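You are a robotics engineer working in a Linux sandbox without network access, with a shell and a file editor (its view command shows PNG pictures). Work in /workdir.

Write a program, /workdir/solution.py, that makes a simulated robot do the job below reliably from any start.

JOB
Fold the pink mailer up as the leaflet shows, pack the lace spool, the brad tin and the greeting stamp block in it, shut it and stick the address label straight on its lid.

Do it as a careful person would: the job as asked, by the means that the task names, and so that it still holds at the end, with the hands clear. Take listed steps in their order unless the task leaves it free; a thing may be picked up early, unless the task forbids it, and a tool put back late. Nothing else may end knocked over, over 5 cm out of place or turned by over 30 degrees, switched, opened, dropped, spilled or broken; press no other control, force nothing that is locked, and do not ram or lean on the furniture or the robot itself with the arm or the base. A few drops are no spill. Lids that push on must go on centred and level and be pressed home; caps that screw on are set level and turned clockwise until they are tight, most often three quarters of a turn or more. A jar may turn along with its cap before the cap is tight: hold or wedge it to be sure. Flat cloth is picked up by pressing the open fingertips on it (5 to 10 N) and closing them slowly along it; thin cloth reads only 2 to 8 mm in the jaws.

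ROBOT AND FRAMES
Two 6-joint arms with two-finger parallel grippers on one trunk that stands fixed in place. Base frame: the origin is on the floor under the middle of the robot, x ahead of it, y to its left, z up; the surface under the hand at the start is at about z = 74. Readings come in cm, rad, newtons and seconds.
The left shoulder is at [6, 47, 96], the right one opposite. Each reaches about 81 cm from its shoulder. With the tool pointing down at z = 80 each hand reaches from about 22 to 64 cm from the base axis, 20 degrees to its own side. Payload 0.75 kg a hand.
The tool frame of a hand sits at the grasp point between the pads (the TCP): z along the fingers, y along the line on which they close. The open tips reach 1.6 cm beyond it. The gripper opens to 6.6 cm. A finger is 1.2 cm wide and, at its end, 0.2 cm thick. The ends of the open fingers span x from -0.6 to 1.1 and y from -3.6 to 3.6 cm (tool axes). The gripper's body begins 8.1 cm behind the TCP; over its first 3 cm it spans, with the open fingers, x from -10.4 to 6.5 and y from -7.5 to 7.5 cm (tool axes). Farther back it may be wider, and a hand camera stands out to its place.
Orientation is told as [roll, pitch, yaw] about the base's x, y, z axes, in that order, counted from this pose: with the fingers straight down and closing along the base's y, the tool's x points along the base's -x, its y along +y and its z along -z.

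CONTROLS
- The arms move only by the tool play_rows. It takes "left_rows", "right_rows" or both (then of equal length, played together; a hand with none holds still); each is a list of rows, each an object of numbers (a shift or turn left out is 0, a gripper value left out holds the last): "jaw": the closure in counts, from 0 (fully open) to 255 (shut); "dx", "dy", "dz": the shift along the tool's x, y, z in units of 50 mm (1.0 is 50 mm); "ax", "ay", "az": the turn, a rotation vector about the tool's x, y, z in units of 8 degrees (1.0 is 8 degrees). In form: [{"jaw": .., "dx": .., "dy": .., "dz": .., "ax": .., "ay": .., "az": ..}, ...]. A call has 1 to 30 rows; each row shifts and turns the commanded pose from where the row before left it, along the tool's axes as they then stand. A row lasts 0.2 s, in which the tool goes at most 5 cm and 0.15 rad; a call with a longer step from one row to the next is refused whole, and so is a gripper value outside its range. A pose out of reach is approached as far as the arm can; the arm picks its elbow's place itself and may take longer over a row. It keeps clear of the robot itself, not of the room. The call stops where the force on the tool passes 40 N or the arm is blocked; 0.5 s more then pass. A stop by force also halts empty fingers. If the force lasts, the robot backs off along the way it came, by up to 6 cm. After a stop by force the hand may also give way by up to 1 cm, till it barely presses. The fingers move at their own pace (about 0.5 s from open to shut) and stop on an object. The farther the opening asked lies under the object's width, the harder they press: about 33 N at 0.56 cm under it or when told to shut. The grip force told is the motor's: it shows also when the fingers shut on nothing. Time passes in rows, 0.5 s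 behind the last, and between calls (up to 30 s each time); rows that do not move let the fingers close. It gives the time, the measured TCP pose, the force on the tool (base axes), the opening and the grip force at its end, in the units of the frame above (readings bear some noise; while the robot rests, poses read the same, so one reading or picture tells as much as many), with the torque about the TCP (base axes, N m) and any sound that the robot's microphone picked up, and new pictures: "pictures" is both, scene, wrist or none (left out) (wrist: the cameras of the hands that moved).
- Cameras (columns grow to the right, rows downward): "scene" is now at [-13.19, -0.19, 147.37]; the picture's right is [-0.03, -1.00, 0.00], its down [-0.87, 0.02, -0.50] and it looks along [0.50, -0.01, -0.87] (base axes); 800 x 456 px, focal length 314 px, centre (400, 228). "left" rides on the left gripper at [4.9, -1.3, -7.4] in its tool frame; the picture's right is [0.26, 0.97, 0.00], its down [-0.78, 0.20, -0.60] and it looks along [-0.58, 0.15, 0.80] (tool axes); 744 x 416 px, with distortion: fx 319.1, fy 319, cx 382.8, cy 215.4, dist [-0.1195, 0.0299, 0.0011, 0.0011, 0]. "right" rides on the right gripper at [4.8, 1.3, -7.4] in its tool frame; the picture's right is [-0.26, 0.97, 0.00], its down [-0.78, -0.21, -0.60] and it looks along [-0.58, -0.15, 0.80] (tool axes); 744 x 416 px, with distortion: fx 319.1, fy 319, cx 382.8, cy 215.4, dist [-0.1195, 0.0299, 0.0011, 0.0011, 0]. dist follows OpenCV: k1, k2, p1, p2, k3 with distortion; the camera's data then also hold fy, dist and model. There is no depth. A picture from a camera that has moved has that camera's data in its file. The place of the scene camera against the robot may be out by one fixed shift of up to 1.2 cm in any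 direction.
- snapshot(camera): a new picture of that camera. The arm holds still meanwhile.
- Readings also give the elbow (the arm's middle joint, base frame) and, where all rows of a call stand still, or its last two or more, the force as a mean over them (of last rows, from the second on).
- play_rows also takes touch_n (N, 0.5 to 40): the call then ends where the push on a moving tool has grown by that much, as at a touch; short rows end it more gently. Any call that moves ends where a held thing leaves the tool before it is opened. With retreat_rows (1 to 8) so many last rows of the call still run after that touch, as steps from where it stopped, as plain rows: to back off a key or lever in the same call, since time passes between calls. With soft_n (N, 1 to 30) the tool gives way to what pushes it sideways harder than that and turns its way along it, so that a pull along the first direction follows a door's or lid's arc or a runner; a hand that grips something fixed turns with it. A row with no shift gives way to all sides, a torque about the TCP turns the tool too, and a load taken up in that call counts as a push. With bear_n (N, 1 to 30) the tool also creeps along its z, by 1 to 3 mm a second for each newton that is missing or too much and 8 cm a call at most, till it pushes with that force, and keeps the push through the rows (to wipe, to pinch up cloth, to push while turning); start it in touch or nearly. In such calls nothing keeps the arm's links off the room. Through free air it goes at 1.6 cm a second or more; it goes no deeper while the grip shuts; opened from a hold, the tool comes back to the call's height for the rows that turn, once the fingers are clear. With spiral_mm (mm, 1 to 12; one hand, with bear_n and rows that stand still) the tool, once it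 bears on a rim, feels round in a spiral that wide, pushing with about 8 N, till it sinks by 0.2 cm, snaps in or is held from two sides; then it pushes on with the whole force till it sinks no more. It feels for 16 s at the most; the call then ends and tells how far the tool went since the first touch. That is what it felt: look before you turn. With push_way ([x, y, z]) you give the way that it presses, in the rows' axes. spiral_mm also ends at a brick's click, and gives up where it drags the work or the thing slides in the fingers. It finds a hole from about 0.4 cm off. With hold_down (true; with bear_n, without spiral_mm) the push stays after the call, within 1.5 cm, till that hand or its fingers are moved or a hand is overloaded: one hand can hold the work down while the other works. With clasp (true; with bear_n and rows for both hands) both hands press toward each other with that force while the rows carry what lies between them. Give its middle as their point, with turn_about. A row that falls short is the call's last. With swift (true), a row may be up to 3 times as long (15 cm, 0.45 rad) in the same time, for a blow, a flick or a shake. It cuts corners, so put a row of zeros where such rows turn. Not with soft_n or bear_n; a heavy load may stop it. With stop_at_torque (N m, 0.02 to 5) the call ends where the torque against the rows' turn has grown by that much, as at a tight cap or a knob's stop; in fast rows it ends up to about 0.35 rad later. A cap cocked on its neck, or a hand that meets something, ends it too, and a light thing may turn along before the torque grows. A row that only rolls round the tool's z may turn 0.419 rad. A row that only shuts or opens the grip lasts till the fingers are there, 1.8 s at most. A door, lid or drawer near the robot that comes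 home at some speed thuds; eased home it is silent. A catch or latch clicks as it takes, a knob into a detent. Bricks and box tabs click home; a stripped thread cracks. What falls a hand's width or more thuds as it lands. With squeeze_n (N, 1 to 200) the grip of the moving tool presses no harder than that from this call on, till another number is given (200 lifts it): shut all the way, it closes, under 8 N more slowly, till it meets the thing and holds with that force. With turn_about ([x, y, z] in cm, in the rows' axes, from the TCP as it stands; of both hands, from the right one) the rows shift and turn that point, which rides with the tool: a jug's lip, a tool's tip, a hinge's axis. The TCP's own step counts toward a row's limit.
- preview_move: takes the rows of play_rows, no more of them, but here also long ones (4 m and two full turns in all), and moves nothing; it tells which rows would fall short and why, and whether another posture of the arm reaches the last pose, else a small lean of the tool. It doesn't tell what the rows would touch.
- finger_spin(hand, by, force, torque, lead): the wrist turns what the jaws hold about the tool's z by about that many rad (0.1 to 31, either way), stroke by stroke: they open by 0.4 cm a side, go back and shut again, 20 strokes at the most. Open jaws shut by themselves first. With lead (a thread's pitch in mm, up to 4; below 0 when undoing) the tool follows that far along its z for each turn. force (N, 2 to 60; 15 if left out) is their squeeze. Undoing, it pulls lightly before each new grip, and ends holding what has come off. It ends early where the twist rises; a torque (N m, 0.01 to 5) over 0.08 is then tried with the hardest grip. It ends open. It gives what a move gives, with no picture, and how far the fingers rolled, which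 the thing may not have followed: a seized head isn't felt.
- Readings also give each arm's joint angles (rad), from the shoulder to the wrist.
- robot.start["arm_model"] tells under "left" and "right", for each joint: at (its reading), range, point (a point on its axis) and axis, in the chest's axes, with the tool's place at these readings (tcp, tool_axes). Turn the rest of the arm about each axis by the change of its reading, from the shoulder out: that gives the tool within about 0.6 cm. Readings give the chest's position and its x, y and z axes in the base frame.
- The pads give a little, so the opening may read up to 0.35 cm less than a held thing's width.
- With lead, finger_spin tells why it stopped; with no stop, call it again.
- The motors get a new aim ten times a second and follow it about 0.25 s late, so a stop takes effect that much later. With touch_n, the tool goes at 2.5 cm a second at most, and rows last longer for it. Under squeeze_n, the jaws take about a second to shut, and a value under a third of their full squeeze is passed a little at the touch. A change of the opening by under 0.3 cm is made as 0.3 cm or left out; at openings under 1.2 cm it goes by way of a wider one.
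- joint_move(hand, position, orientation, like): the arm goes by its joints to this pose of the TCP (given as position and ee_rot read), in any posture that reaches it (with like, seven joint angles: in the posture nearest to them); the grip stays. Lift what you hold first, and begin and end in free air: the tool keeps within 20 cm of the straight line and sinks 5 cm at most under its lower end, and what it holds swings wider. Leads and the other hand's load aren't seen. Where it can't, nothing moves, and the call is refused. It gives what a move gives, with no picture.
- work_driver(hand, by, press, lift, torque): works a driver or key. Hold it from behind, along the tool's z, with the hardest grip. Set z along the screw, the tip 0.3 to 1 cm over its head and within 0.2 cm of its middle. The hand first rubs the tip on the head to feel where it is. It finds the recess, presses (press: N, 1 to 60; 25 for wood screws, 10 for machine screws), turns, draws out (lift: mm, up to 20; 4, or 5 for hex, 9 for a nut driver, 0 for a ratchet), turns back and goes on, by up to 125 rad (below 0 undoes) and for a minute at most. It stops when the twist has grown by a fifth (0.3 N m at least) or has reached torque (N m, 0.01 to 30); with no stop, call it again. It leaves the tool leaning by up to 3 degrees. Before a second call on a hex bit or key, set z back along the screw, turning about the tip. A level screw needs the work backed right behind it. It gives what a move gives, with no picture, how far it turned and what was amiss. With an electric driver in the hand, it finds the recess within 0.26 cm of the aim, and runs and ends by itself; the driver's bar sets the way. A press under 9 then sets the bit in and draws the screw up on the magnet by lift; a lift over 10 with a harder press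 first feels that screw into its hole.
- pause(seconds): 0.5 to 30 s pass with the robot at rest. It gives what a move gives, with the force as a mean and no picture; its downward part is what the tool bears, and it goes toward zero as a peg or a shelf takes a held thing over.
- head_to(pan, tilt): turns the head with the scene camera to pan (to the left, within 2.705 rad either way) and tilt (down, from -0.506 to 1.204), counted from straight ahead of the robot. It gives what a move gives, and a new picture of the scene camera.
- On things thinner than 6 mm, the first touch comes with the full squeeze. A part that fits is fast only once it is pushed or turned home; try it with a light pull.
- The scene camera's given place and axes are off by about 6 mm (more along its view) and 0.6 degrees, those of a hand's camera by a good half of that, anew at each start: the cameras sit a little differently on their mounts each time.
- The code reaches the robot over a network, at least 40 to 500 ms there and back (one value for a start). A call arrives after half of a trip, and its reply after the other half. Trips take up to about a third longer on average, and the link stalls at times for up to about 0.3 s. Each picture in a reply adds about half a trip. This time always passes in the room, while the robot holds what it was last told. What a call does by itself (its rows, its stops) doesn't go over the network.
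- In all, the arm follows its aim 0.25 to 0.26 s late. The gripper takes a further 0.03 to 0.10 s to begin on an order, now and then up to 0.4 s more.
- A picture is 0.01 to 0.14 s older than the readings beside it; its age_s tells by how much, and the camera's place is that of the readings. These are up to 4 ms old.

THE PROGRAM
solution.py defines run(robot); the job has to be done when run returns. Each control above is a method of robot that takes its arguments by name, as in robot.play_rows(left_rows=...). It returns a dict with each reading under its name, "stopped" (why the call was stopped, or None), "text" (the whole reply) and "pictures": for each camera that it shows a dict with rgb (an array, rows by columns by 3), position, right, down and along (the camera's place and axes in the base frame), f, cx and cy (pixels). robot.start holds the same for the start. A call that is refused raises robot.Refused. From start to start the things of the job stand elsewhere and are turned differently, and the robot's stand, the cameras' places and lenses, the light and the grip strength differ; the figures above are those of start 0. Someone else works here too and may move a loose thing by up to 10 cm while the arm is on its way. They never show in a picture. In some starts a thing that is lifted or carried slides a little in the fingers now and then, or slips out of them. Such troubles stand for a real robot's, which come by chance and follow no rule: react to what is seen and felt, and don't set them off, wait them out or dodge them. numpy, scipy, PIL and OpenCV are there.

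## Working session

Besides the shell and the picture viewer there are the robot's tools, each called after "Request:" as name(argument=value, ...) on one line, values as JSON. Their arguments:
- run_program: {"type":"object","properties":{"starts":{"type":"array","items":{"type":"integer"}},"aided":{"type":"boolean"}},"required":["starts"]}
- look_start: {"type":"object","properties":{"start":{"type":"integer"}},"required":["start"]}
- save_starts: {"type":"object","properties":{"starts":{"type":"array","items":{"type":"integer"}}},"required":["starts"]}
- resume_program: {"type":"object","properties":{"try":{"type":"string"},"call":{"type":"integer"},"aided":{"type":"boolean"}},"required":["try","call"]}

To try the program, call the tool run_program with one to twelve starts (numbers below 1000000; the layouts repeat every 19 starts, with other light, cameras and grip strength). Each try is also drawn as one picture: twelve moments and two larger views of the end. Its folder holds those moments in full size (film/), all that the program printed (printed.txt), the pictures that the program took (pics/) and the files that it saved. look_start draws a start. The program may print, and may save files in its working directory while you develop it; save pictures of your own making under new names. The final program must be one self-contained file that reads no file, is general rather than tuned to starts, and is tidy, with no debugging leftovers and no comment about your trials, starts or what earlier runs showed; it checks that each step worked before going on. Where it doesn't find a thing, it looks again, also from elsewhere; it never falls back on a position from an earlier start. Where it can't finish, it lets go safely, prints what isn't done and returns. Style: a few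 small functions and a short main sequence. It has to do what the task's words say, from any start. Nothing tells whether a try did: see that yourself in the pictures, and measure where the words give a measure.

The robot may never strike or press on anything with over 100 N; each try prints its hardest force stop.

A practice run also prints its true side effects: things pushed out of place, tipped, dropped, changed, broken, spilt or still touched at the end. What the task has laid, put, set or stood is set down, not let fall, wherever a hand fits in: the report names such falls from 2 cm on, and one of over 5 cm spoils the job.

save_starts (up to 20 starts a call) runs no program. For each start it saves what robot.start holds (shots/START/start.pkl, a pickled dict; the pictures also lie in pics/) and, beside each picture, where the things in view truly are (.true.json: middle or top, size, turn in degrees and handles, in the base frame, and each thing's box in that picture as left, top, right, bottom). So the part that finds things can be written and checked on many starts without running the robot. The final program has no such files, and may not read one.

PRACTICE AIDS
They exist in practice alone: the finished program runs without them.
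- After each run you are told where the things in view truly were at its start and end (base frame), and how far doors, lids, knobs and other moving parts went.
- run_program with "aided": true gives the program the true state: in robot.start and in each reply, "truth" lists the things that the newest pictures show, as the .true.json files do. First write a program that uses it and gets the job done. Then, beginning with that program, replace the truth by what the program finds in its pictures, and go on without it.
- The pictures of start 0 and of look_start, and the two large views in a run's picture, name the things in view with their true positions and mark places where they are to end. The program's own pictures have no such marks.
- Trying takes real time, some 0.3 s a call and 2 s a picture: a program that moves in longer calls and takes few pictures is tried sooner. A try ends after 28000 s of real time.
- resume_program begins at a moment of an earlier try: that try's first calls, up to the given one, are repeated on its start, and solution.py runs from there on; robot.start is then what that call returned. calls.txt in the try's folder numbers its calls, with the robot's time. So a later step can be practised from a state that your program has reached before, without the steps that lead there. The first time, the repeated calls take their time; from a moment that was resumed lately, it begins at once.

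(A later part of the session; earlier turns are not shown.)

View /workdir/v/a.png

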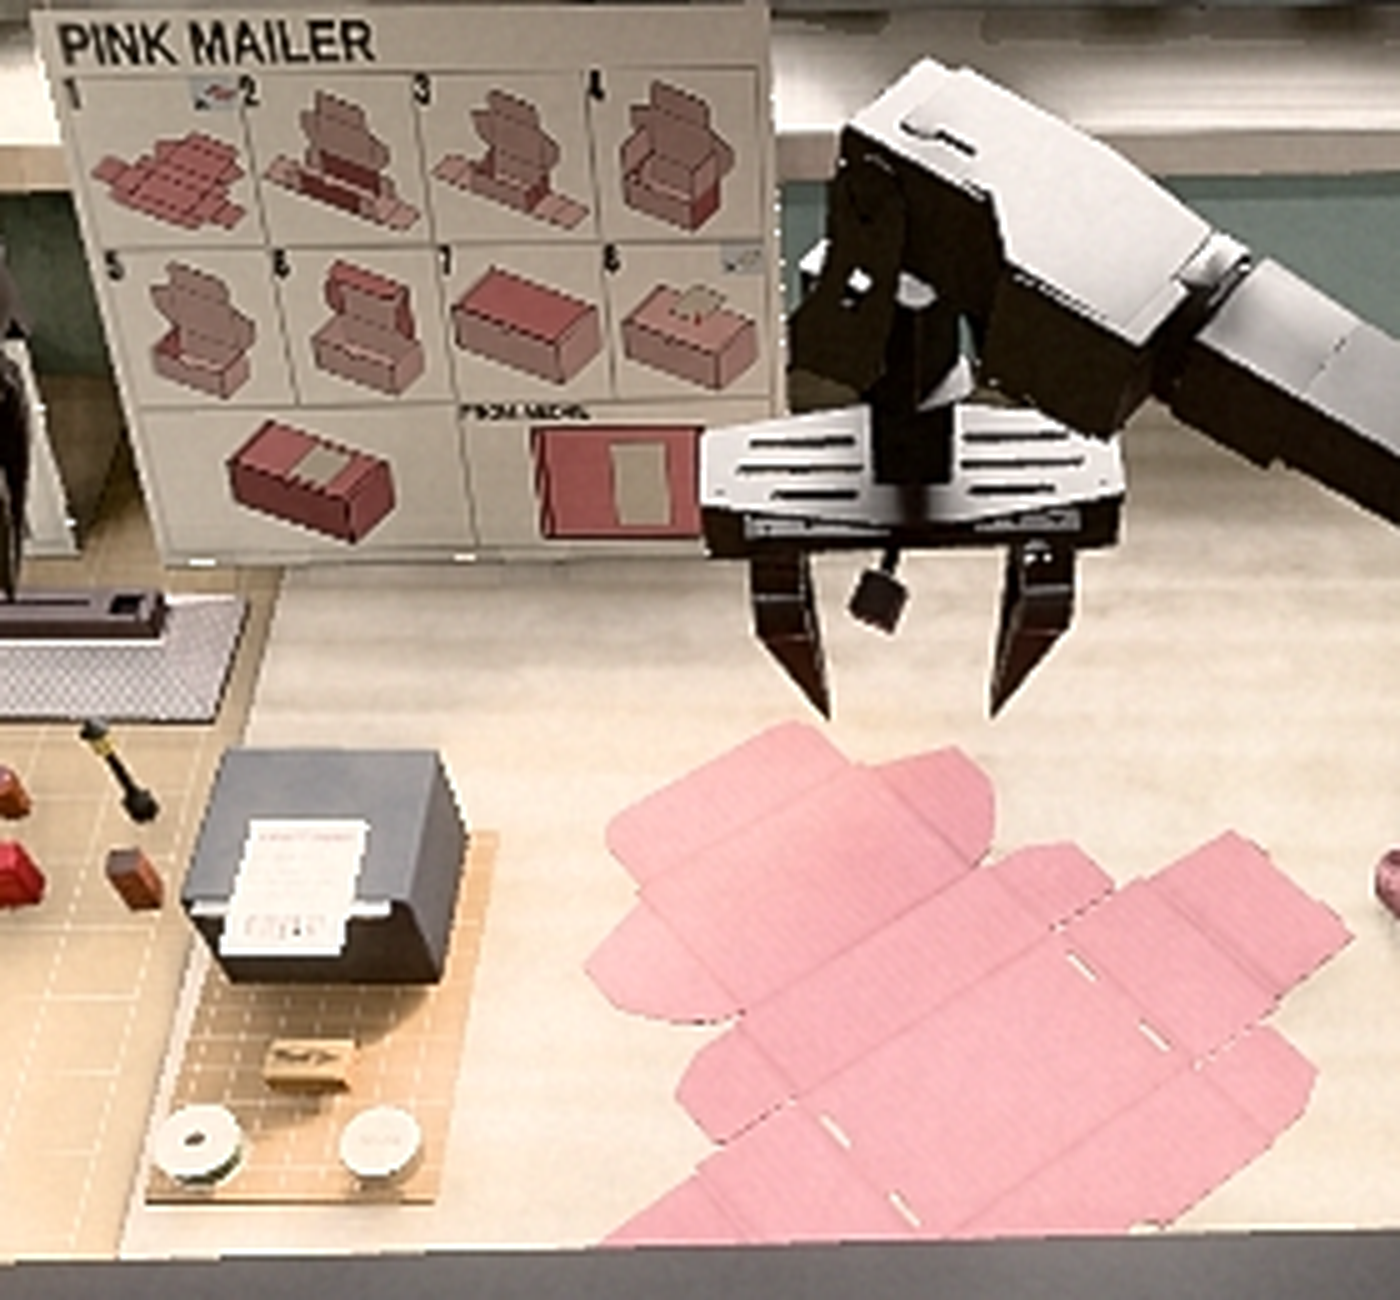

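View /workdir/v/sc0.png

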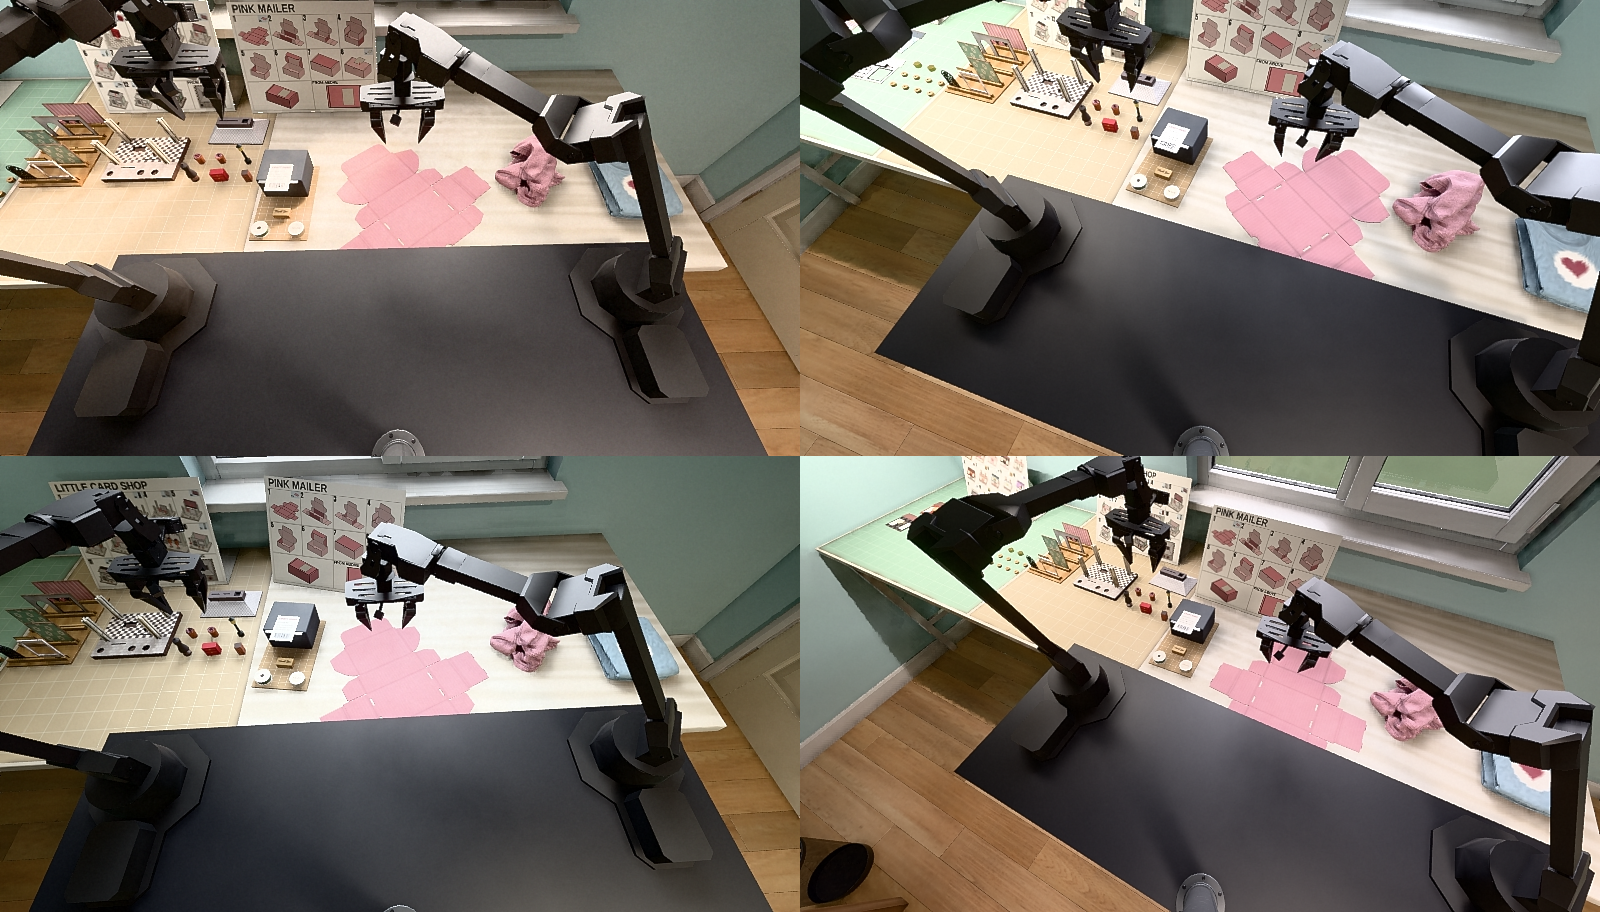

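View /workdir/v/sc4.png

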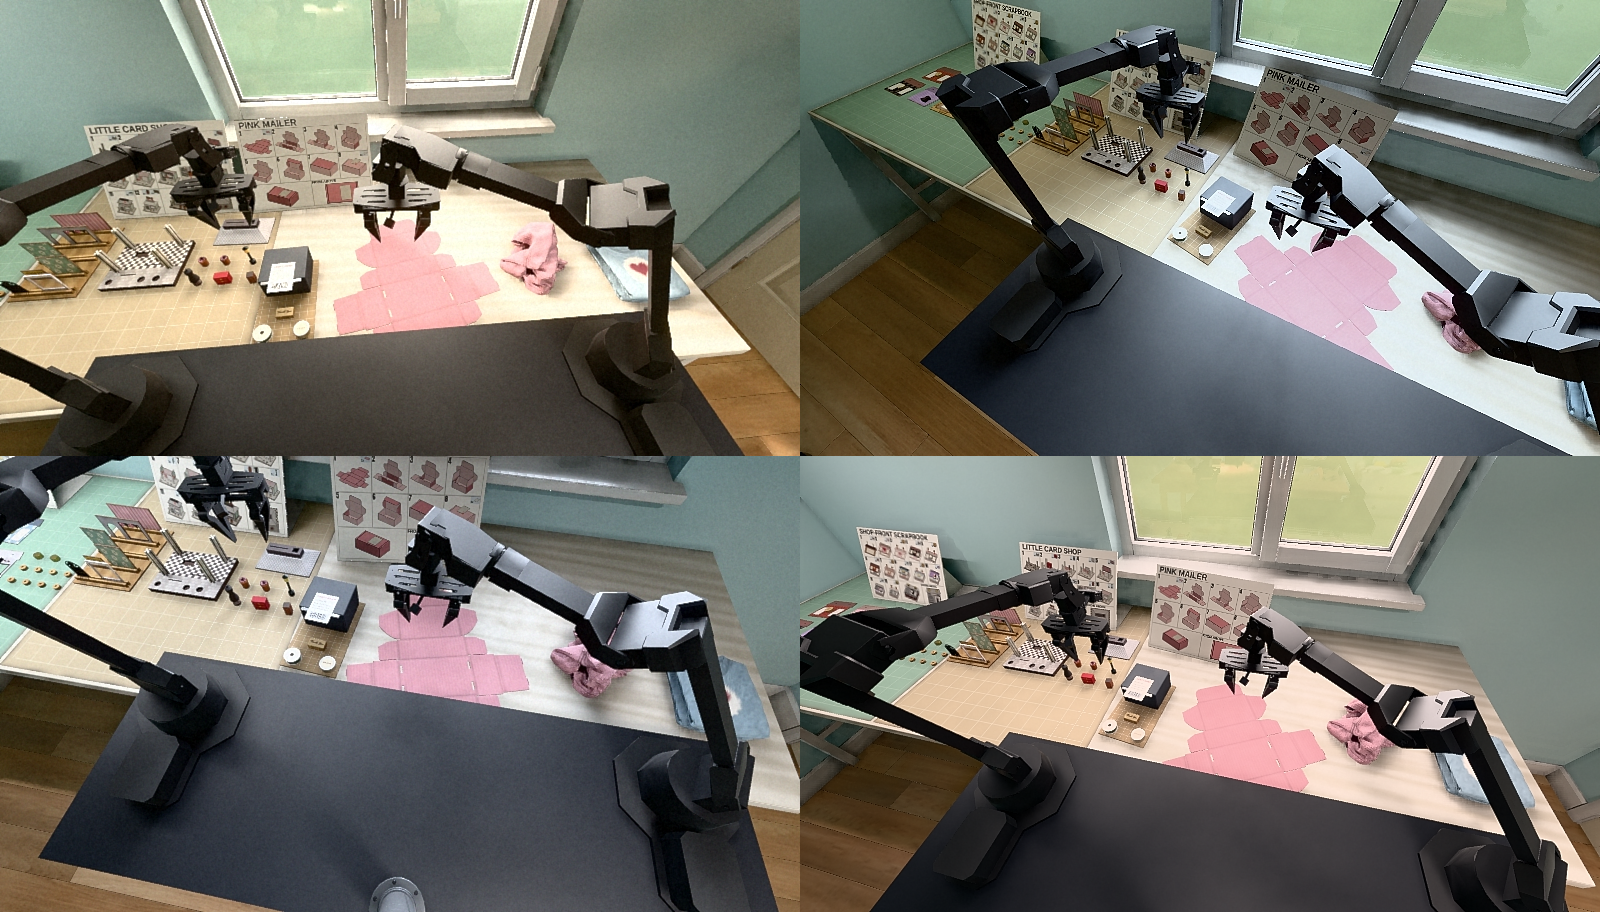

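View /workdir/v/sc8.png

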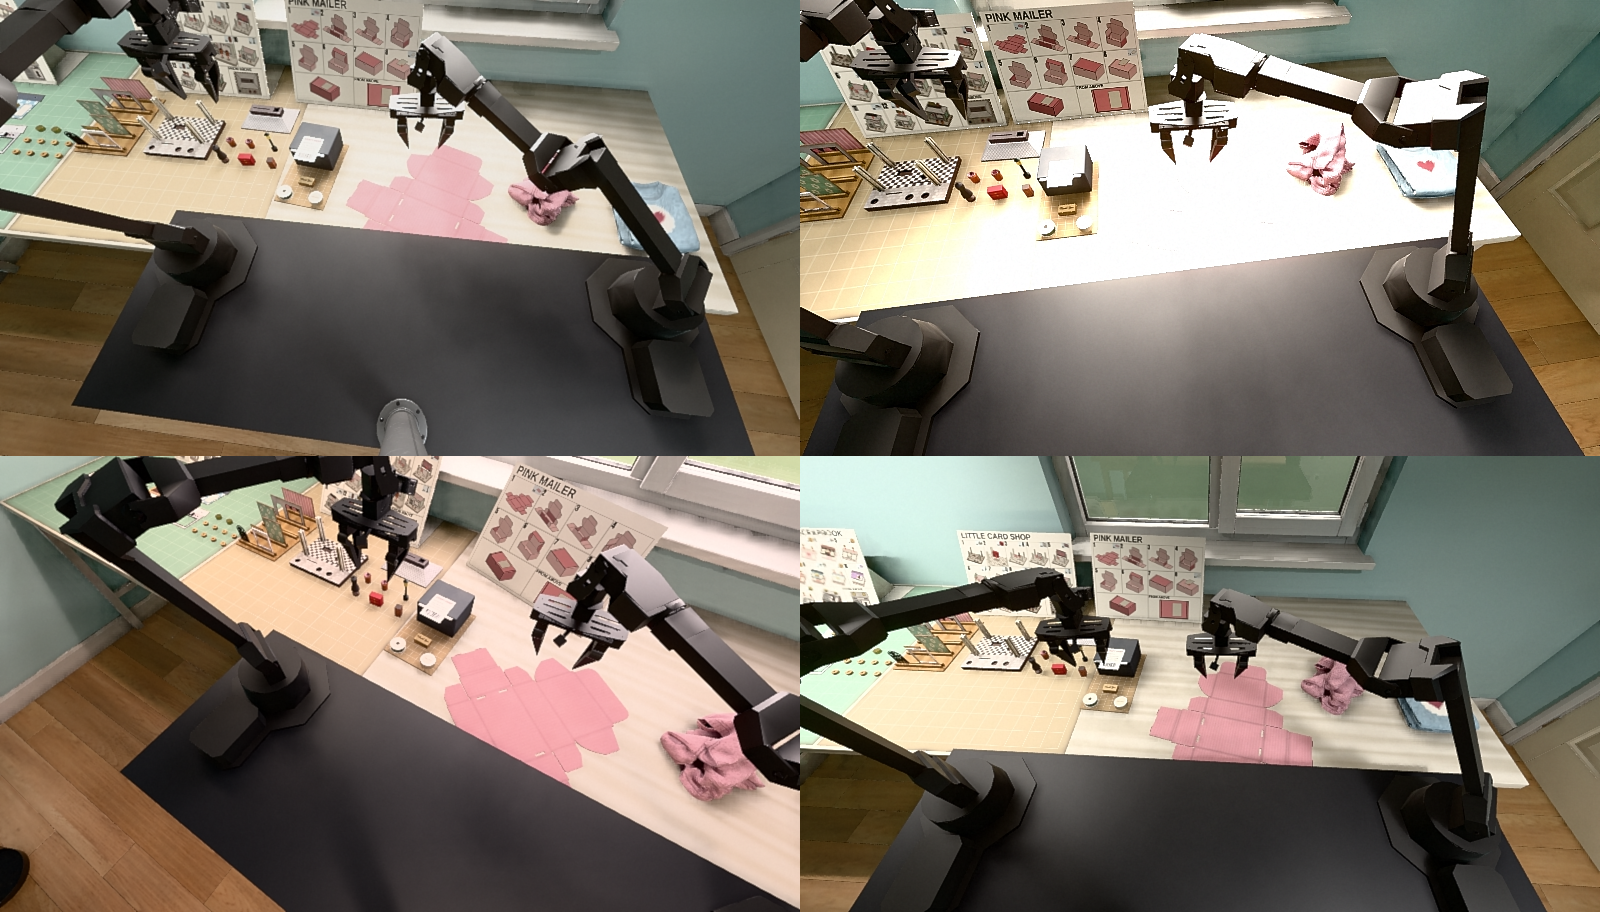

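View /workdir/v/sc12.png

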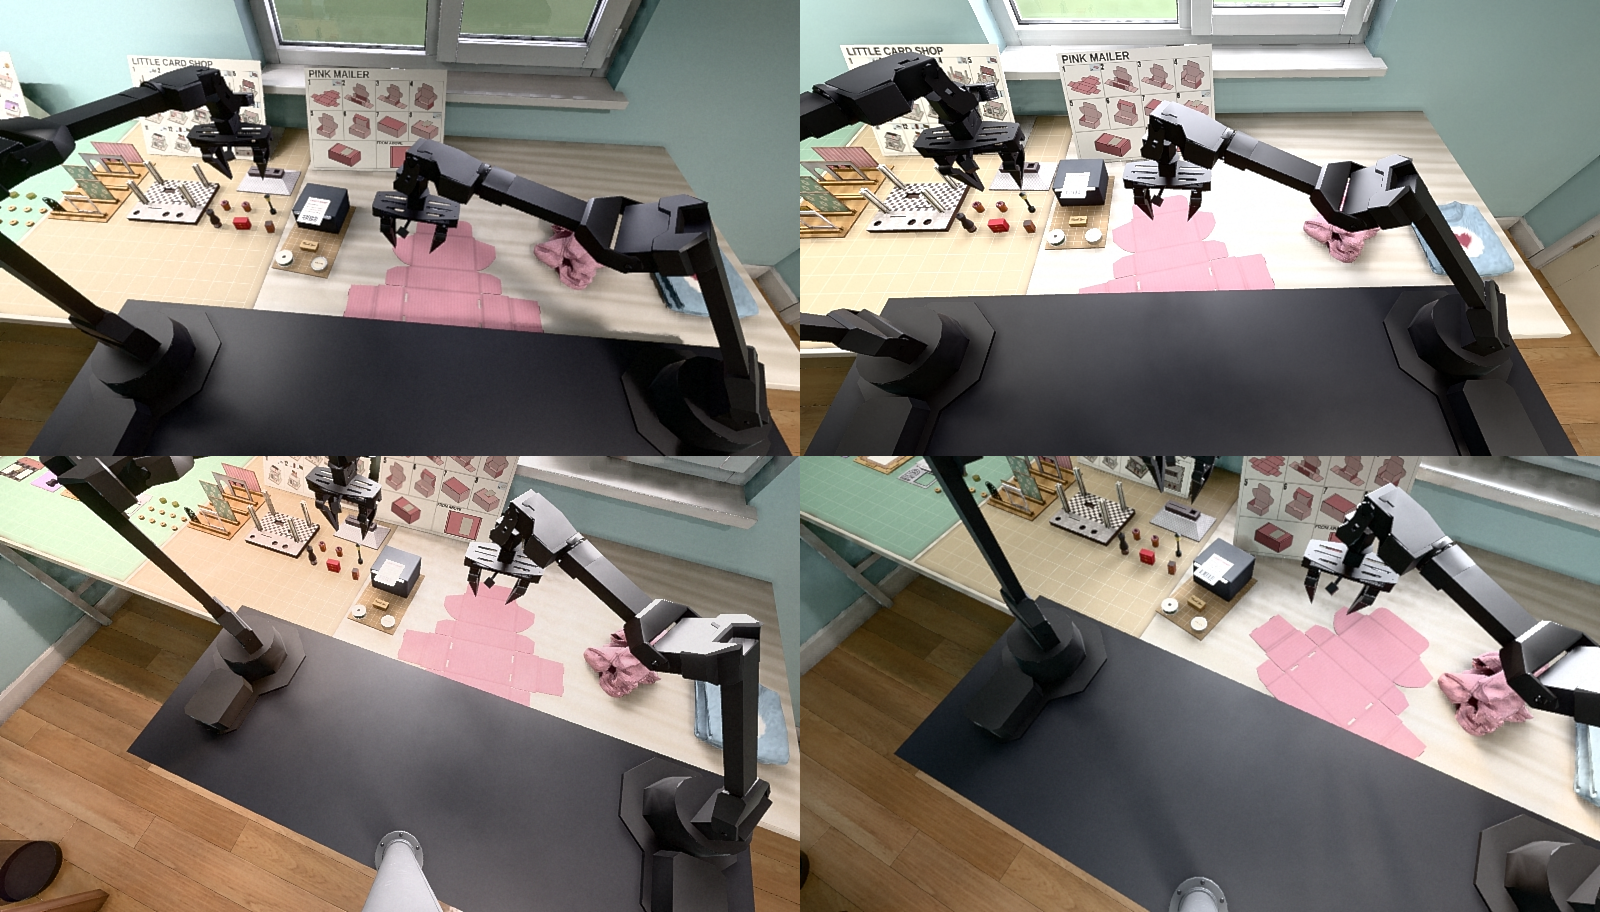

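View /workdir/v/sc16.png

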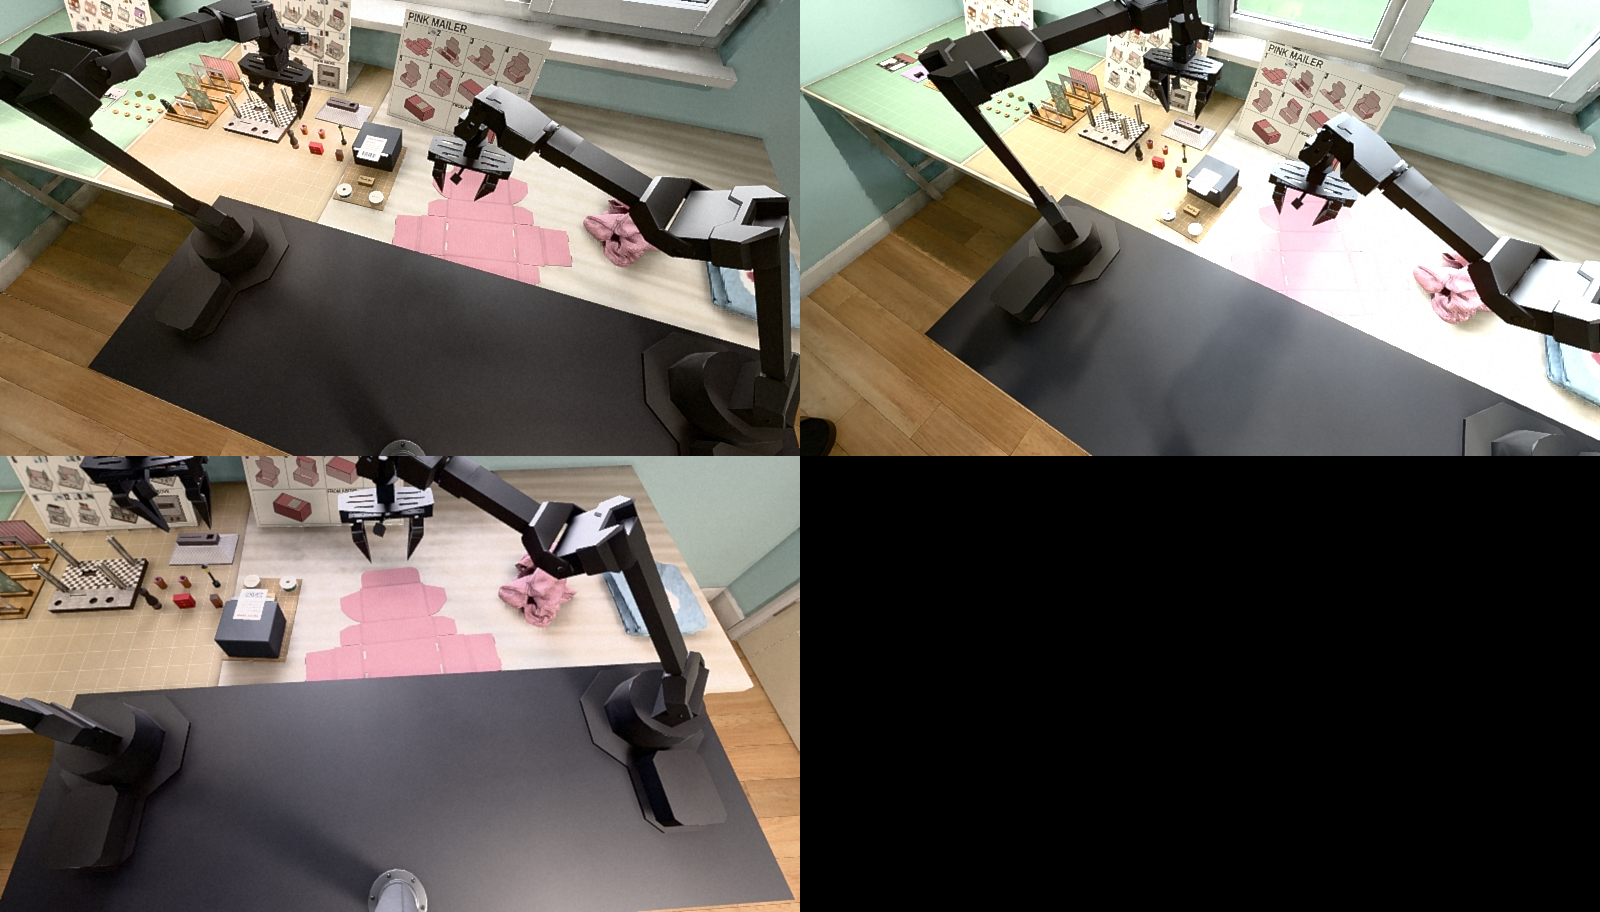

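```bash
mkdir -p /workdir/dev; cd /workdir; cat > dev/base0.py <<'EOF'
import numpy as np, pickle, time
from scipy.spatial.transform import Rotation as Rot
R0=np.diag([-1.,1,-1])
def rot_of(e): return Rot.from_euler('xyz',e).as_matrix()@R0
def eul_of(R): return Rot.from_matrix(R@R0).as_euler('xyz')
def frame(z,x):
    z=np.array(z,float);z/=np.linalg.norm(z);x=np.array(x,float);x-=z*(x@z);x/=np.linalg.norm(x)
    return np.column_stack([x,np.cross(z,x),z])
def rows_between(p0,Ra,p1,Rb,step=3.,n=None,jaw=None):
    rv=Rot.from_matrix(Ra.T@Rb).as_rotvec()
    if n is None: n=int(max(1,np.ceil(np.linalg.norm(p1-p0)/step),np.ceil(np.linalg.norm(rv)/0.14)))
    rows=[];R=Ra
    for i in range(n):
        d=R.T@(p1-p0)/n/5; a=np.degrees(rv/n)/8
        r=dict(dx=d[0],dy=d[1],dz=d[2],ax=a[0],ay=a[1],az=a[2])
        r={k:float(v) for k,v in r.items()}
        if jaw is not None: r['jaw']=jaw
        rows.append(r);R=R@Rot.from_rotvec(rv/n).as_matrix()
    return rows
EOF
cat dev/base0.py > solution.py; cat >> solution.py <<'EOF'
def run(robot):
    st=robot.start
    print([k for k in st]); print([k for k in dir(robot) if not k.startswith('__')])
    cmd={h:(np.array(st[h+'_position']),rot_of(st[h+'_ee_rot'])) for h in('left','right')}
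    def go(h,p,R,pic='none',jaw=None,**kw):
        p=np.array(p,float)
        rows=rows_between(*cmd[h],p,R,jaw=jaw)
        t=time.time()
        r=robot.play_rows(**{h+'_rows':rows},pictures=pic,**kw)
        cmd[h]=(p,R)
        Rm=rot_of(r[h+'_ee_rot'])
        print(h,len(rows),'err',np.round(np.array(r[h+'_position'])-p,2),np.round(np.degrees(Rot.from_matrix(Rm@R.T).as_rotvec()),1),r[h+'_ft_force'],r['stopped'],r['time'],round(time.time()-t,1),r[h+'_joint angles'])
        return r
    r=go('left',[45,15,100],frame([.5,0,-1],[-1,0,0]),'wrist')
    print(r['text'])
    r=go('left',[55,15,102],frame([.5,0,-1],[-1,0,0]),'wrist')
    r=go('left',[58,15,100],frame([1,0,-.8],[-1,0,0]),'wrist')
    r=go('left',[33,33,105],R0)
    r=go('right',[33,-5,95],frame([-.5,0,-1],[-1,0,0]),'both')
    r=go('right',[38,-5,100],frame([-.6,0,-1],[-1,0,0]),'both',jaw=255)
    for i in range(3):
        r=robot.play_rows(right_rows=[{}]*2);print(r['right_position'],r['right_ee_rot'],r['time'])
    print(r['text'])
    r=robot.head_to(pan=0.2,tilt=0.5)
    print(r['text'])
    print(r.get('truth'))
EOF
```

```text
(no output)
```

Request:
run_program(starts=[0], aided=true)

```text
start 0: the program ran to its end; ended at 17 s after 10 calls; force stops 0; side effects: none; picture: runs/002_start0/film.png
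truly, at the start (base frame, cm): pink mailer middle [31.5, -7.0, 74.1], turned -54.0 degrees; lace spool middle [28.0, 34.5, 75.3], turned 88.0 degrees; pink mailer inside top [31.9, -6.8, 74.3], turned -54.0 degrees; brad tin middle [27.6, 25.1, 75.3], turned -92.0 degrees; greeting stamp block middle [32.8, 29.6, 75.3], turned -92.0 degrees; address label middle [39.6, 29.4, 82.0], turned -92.0 degrees; pink mailer back wall middle [38.6, -1.8, 74.1], turned to -0.0 degrees (shut 90.0, open 0.0); pink mailer left back ear middle [31.7, 7.4, 74.1], turned to 0.0 degrees (shut 90.0, open 0.0); pink mailer lid middle [45.6, 3.3, 74.1], turned to -0.0 degrees (shut 90.0, open 0.0); pink mailer left outer wall middle [24.1, 3.0, 74.1], turned to -0.0 degrees (shut 90.0, open 0.0); pink mailer right back ear middle [45.3, -11.1, 74.1], turned to 0.0 degrees (shut 90.0, open 0.0); pink mailer front wall middle [24.5, -12.2, 74.1], turned to 0.0 degrees (shut 90.0, open 0.0); pink mailer left lid wing middle [39.4, 11.8, 74.1], turned to 0.0 degrees (shut 90.0, open 0.0); pink mailer right outer wall middle [39.0, -17.1, 74.1], turned to -0.0 degrees (shut 90.0, open 0.0); pink mailer left wall top middle [22.1, 5.8, 74.1], turned to 0.0 degrees (shut 90.0, open 0.0); pink mailer right lid wing middle [51.9, -5.1, 74.1], turned to 0.0 degrees (shut 90.0, open 0.0)
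truly, at the end (base frame, cm): pink mailer middle [31.5, -7.0, 74.1], turned -54.0 degrees; lace spool middle [28.0, 34.5, 75.3], turned 88.0 degrees; pink mailer inside top [31.9, -6.8, 74.3], turned -54.0 degrees; brad tin middle [27.6, 25.1, 75.3], turned -92.0 degrees; greeting stamp block middle [32.8, 29.6, 75.3], turned -92.0 degrees; address label middle [39.6, 29.4, 82.0], turned -92.0 degrees; pink mailer back wall middle [38.6, -1.8, 74.1], turned to -0.0 degrees (shut 90.0, open 0.0); pink mailer right back ear middle [45.3, -11.1, 74.1], turned to 0.0 degrees (shut 90.0, open 0.0); pink mailer right outer wall middle [39.0, -17.1, 74.1], turned to -0.0 degrees (shut 90.0, open 0.0); pink mailer lid middle [45.6, 3.3, 74.1], turned to -0.0 degrees (shut 90.0, open 0.0); pink mailer left back ear middle [31.7, 7.4, 74.1], turned to 0.0 degrees (shut 90.0, open 0.0); pink mailer front wall middle [24.5, -12.2, 74.1], turned to 0.0 degrees (shut 90.0, open 0.0); pink mailer left outer wall middle [24.1, 3.0, 74.1], turned to -0.0 degrees (shut 90.0, open 0.0); pink mailer right wall top middle [41.0, -19.9, 74.1], turned to 0.0 degrees (shut 90.0, open 0.0); pink mailer right lid wing middle [51.9, -5.1, 74.1], turned to 0.0 degrees (shut 90.0, open 0.0); label feeder middle [43.7, 29.3, 78.2], turned -92.0 degrees
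truly, parts that move: pink mailer back wall turns from 90 (shut) to 0 (open) degrees: -0 at the start, -0 to -0 on the way, -0 at the end; pink mailer left back ear turns from 90 (shut) to 0 (open) degrees: 0 at the start, 0 to 0 on the way, 0 at the end; pink mailer lid turns from 90 (shut) to 0 (open) degrees: -0 at the start, -0 to -0 on the way, -0 at the end; pink mailer left outer wall turns from 90 (shut) to 0 (open) degrees: -0 at the start, -0 to -0 on the way, -0 at the end; pink mailer right back ear turns from 90 (shut) to 0 (open) degrees: 0 at the start, 0 to 0 on the way, 0 at the end; pink mailer front wall turns from 90 (shut) to 0 (open) degrees: 0 at the start, 0 to 0 on the way, 0 at the end; pink mailer left lid wing turns from 90 (shut) to 0 (open) degrees: 0 at the start, 0 to 0 on the way, 0 at the end; pink mailer right outer wall turns from 90 (shut) to 0 (open) degrees: -0 at the start, -0 to -0 on the way, -0 at the end
.3]}, {'name': 'lace spool', 'centre': [28.0, 34.5, 75.3], 'size': [4.2, 4.2, 1.7], 'yaw': 88.0, 'tilt': 0, 'foot_top_z': [74.5, 76.2]}, {'name': 'pink mailer inside', 'top': [31.9, -6.8, 74.3], 'size': [14.2, 8.6], 'yaw': -54.0}, {'name': 'brad tin', 'centre': [27.6, 25.1, 75.3], 'size': [4.0, 4.0, 1.7], 'yaw': -92.0, 'tilt': 0, 'foot_top_z': [74.5, 76.2]}, {'name': 'greeting stamp block', 'centre': [32.8, 29.6, 75.3], 'size': [4.4, 2.4, 1.7], 'yaw': -92.0, 'tilt': 0, 'foot_top_z': [74.5, 76.2]}, {'name': 'address label', 'centre': [39.6, 29.4, 82.0], 'size': [6.0, 8.5, 0.0], 'yaw': -92.0, 'tilt': 0, 'foot_top_z': [81.9, 82.1]}, {'name': 'pink mailer back wall', 'centre': [38.6, -1.8, 74.1], 'moves': 'turns', 'axis': [0.59, -0.8, 0.0], 'pivot': [36.1, -3.7, 74.1], 'now': -0.0, 'shut_open': [90.0, 0.0]}, {'name': 'pink mailer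 right back ear', 'centre': [45.3, -11.1, 74.1], 'handles': [[46.2, -12.9, 74.1]], 'moves': 'turns', 'axis': [-0.8, -0.59, 0.0], 'pivot': [44.0, -9.0, 74.1], 'now': 0.0, 'shut_open': [90.0, 0.0]}, {'name': 'pink mailer right outer wall', 'centre': [39.0, -17.1, 74.1], 'moves': 'turns', 'axis': [-0.8, -0.59, 0.0], 'pivot': [37.1, -14.5, 74.1], 'now': -0.0, 'shut_open': [90.0, 0.0]}, {'name': 'pink mailer lid', 'centre': [45.6, 3.3, 74.1], 'moves': 'turns', 'axis': [0.59, -0.8, 0.0], 'pivot': [41.2, 0.1, 74.1], 'now': -0.0, 'shut_open': [90.0, 0.0]}, {'name': 'pink mailer left back ear', 'centre': [31.7, 7.4, 74.1], 'handles': [[30.2, 8.7, 74.1]], 'moves': 'turns', 'axis': [0.8, 0.59, 0.0], 'pivot': [33.4, 5.5, 74.1], 'now': 0.0, 'shut_open': [90.0, 0.0]}, {'name': 'pink mailer front wall', 'centre': [24.5, -12.2, 74.1], 'moves': 'turns', 'axis': [-0.59, 0.8, 0.0], 'pivot': [27.0, -10.4, 74.1], 'now': 0.0, 'shut_open': [90.0, 0.0]}, {'name': 'pink mailer left outer wall', 'centre': [24.1, 3.0, 74.1], 'moves': 'turns', 'axis': [0.8, 0.59, 0.0], 'pivot': [26.0, 0.5, 74.1], 'now': -0.0, 'shut_open': [90.0, 0.0]}, {'name': 'pink mailer right wall top', 'centre': [41.0, -19.9, 74.1], 'moves': 'turns', 'axis': [-0.8, -0.59, 0.0], 'pivot': [40.8, -19.6, 74.1], 'now': 0.0, 'shut_open': [90.0, 0.0]}, {'name': 'pink mailer right lid wing', 'centre': [51.9, -5.1, 74.1], 'handles': [[54.1, -6.3, 74.1]], 'moves': 'turns', 'axis': [-0.8, -0.59, 0.0], 'pivot': [50.3, -3.4, 74.1], 'now': 0.0, 'shut_open': [90.0, 0.0]}, {'name': 'label feeder', 'centre': [43.7, 29.3, 78.2], 'size': [12.0, 11.8, 7.5], 'yaw': -92.0, 'tilt': 0, 'foot_top_z': [74.5, 82.0]}]
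```

```bash
cd /workdir; ls runs/002_start0 runs/002_start0/*/; cut -c1-400 runs/002_start0/printed.txt | head -70; cat runs/002_start0/calls.txt | cut -c1-200
```

```text
runs/002_start0:
calls.txt
film
film.png
pics
printed.txt
solution.py

runs/002_start0/film/:
00_0s.png
01_0s.png
02_6s.png
03_6s.png
04_10s.png
05_10s.png
06_12s.png
07_12s.png
08_17s.png
09_17s.png
10_17s.png
11_17s.png

runs/002_start0/pics/:
000_left.json
000_left.png
000_right.json
000_right.png
000_scene.json
000_scene.png
001_left.json
001_left.png
002_left.json
002_left.png
003_left.json
003_left.png
006_right.json
006_right.png
006_scene.json
006_scene.png
007_right.json
007_right.png
007_scene.json
007_scene.png
011_scene.json
011_scene.png
['stopped', 'text', 'time', 'left_position', 'left_ee_rot', 'left_ft_force', 'left_moment', 'left_gripper_width', 'left_finger_force', 'left_joint angles', 'left_elbow', 'right_position', 'right_ee_rot', 'right_ft_force', 'right_moment', 'right_gripper_width', 'right_finger_force', 'right_joint angles', 'right_elbow', 'chest position', 'chest axes', 'head pan, tilt', 'truth', 'pictures', 'arm_mode
['Refused', '_answer', '_n', 'start']
left 8 err [-0.32  0.17 -0.24] [0.4 0.6 0. ] [-3.0, 3.5, -1.0] None 2.3 2.6 [0.819, 0.288, 0.0, 1.461, -0.37, 1.103, 0.935]
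time: 2.3
left_position: [44.68, 15.17, 99.76]
left_ee_rot: [0.007, -0.454, -0.003]
left_ft_force: [-3.0, 3.5, -1.0]
left_moment: [0.04, 0.09, 0.02]
left_gripper_width: 6.6
left_finger_force: 0.0
left_joint angles: [0.819, 0.288, 0.0, 1.461, -0.37, 1.103, 0.935]
left_elbow: [15.69, 36.6, 123.11]
right_position: [35.14, -2.21, 100.08]
right_ee_rot: [-0.016, 0.012, 0.005]
right_ft_force: [-3.7, -6.2, -2.6]
right_moment: [0.08, -0.11, 0.02]
right_gripper_width: 6.6
right_finger_force: 0.0
right_joint angles: [0.993, 0.723, 0.0, 0.663, 0.002, 1.775, 0.988]
right_elbow: [19.31, -26.62, 114.51]
left joints allow a turn about the tool's z of: [4.014, -2.094]
chest position: [0.0, 0.01, 96.0]
chest axes: [[1.0, 0.0, 0.0], [0.0, 1.0, 0.0], [0.0, 0.0, 1.0]]
head pan, tilt: [-0.026, 1.052]
left 4 err [-0.15  0.13 -0.15] [0.3 0.3 0.1] [-5.6, 4.7, -2.1] None 4.0 1.5 [0.674, 0.572, 0.0, 0.939, -0.297, 1.278, 0.71]
left 4 err [ 0.18  0.03 -1.39] [1.  1.3 0.5] [6.2, -5.7, 0.1] None 5.7 1.7 [0.719, 0.52, 0.0, 1.309, -0.824, 0.784, 1.166]
left 11 err [ 0.23 -0.14 -0.18] [ 0.2 -0.2  0.1] [3.4, -2.2, 0.6] None 8.8 2.2 [0.482, -0.173, 0.0, 1.803, -0.005, 1.51, 0.483]
right 4 err [0.26 0.16 0.67] [ 0.7 -1.3 -0.1] [0.5, 0.6, 1.6] None 10.4 1.9 [0.864, 0.77, 0.0, 0.791, 0.354, 1.854, 0.915]
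right 3 err [-2.32 -0.03 -2.1 ] [ 0.3 -2.5 -0.3] [-3.6, -3.2, -0.7] None 11.8 1.8 [0.817, 1.0, 0.0, 0.293, 0.438, 2.152, 1.007]
[35.68, -5.02, 97.91] [0.009, 0.497, -0.002] 13.2
[35.68, -5.02, 97.91] [0.009, 0.497, 0.0] 14.3
[35.68, -5.02, 97.91] [0.009, 0.497, 0.0] 15.5
time: 15.5
left_position: [33.11, 32.92, 104.83]
left_ee_rot: [0.006, 0.002, 0.002]
left_ft_force: [1.1, -1.3, -0.3]
left_mean force: [1.53, -1.13, -0.31]
left_moment: [-0.03, -0.16, 0.02]
left_gripper_width: 6.6
left_finger_force: 0.1
left_joint angles: [0.482, -0.175, 0.0, 1.805, -0.003, 1.517, 0.483]
left_elbow: [6.62, 46.71, 126.6]
right_position: [35.68, -5.02, 97.91]
right_ee_rot: [0.009, 0.497, 0.0]
right_ft_force: [-3.0, -3.6, -0.4]
right_mean force: [-3.21, -2.91, -0.48]
right_moment: [0.05, -0.08, -0.06]
right_gripper_width: 0.0
right_finger_force: 26.1
right_joint angles: [0.817, 1.002, 0.0, 0.29, 0.44, 2.154, 1.007]
right_elbow: [25.49, -26.19, 107.2]
right joints allow a turn about the tool's z of: [1.92, -4.014]
chest position: [0.0, 0.01, 96.0]
chest axes: [[1.0, 0.0, 0.0], [0.0, 1.0, 0.0], [0.0, 0.0, 1.0]]
head pan, tilt: [-0.026, 1.052]
time: 17.1
left_position: [33.1, 32.93, 104.84]
left_ee_rot: [0.006, 0.002, 0.002]
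left_ft_force: [2.0, -0.6, 0.5]
left_moment: [0.0, -0.12, 0.02]
left_gripper_width: 6.6
left_finger_force: 0.0
left_joint angles: [0.482, -0.175, 0.0, 1.805, -0.003, 1.517, 0.483]
left_elbow: [6.62, 46.71, 126.6]
right_position: [35.68, -5.01, 97.91]
right_ee_rot: [0.009, 0.497, 0.0]
right_ft_force: [-3.1, -2.5, -0.2]
right_moment: [0.04, -0.08, -0.04]
right_gripper_width: 0.0
right_finger_force: 25.5
1 2.3 s play_rows
2 4.0 s play_rows
3 5.7 s play_rows
4 8.8 s play_rows
5 10.4 s play_rows
6 11.8 s play_rows
7 13.2 s play_rows
8 14.3 s play_rows
9 15.5 s play_rows
10 17.1 s head_to
```

View /workdir/runs/002_start0/film.png

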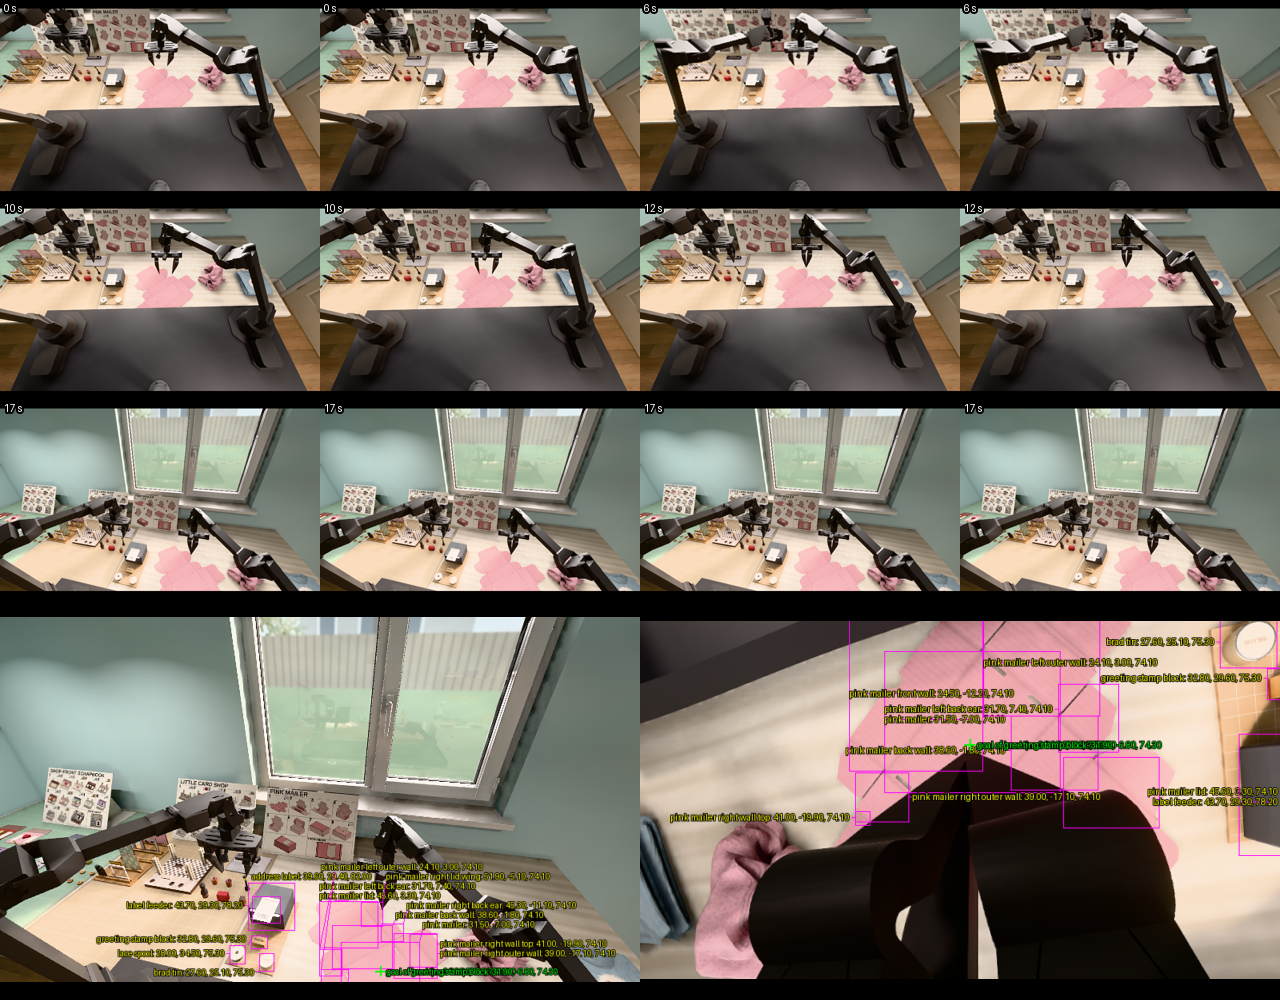

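```bash
cd /workdir; python3 -c "
from PIL import Image
a=Image.open('runs/002_start0/pics/001_left.png').rotate(180).resize((1488,832),Image.LANCZOS)
b=Image.open('runs/002_start0/pics/002_left.png').rotate(180).resize((1488,832),Image.LANCZOS)
c=Image.new('RGB',(1488,1664));c.paste(a,(0,0));c.paste(b,(0,832));c.save('v/a.png')"
```

```text
(no output)
```

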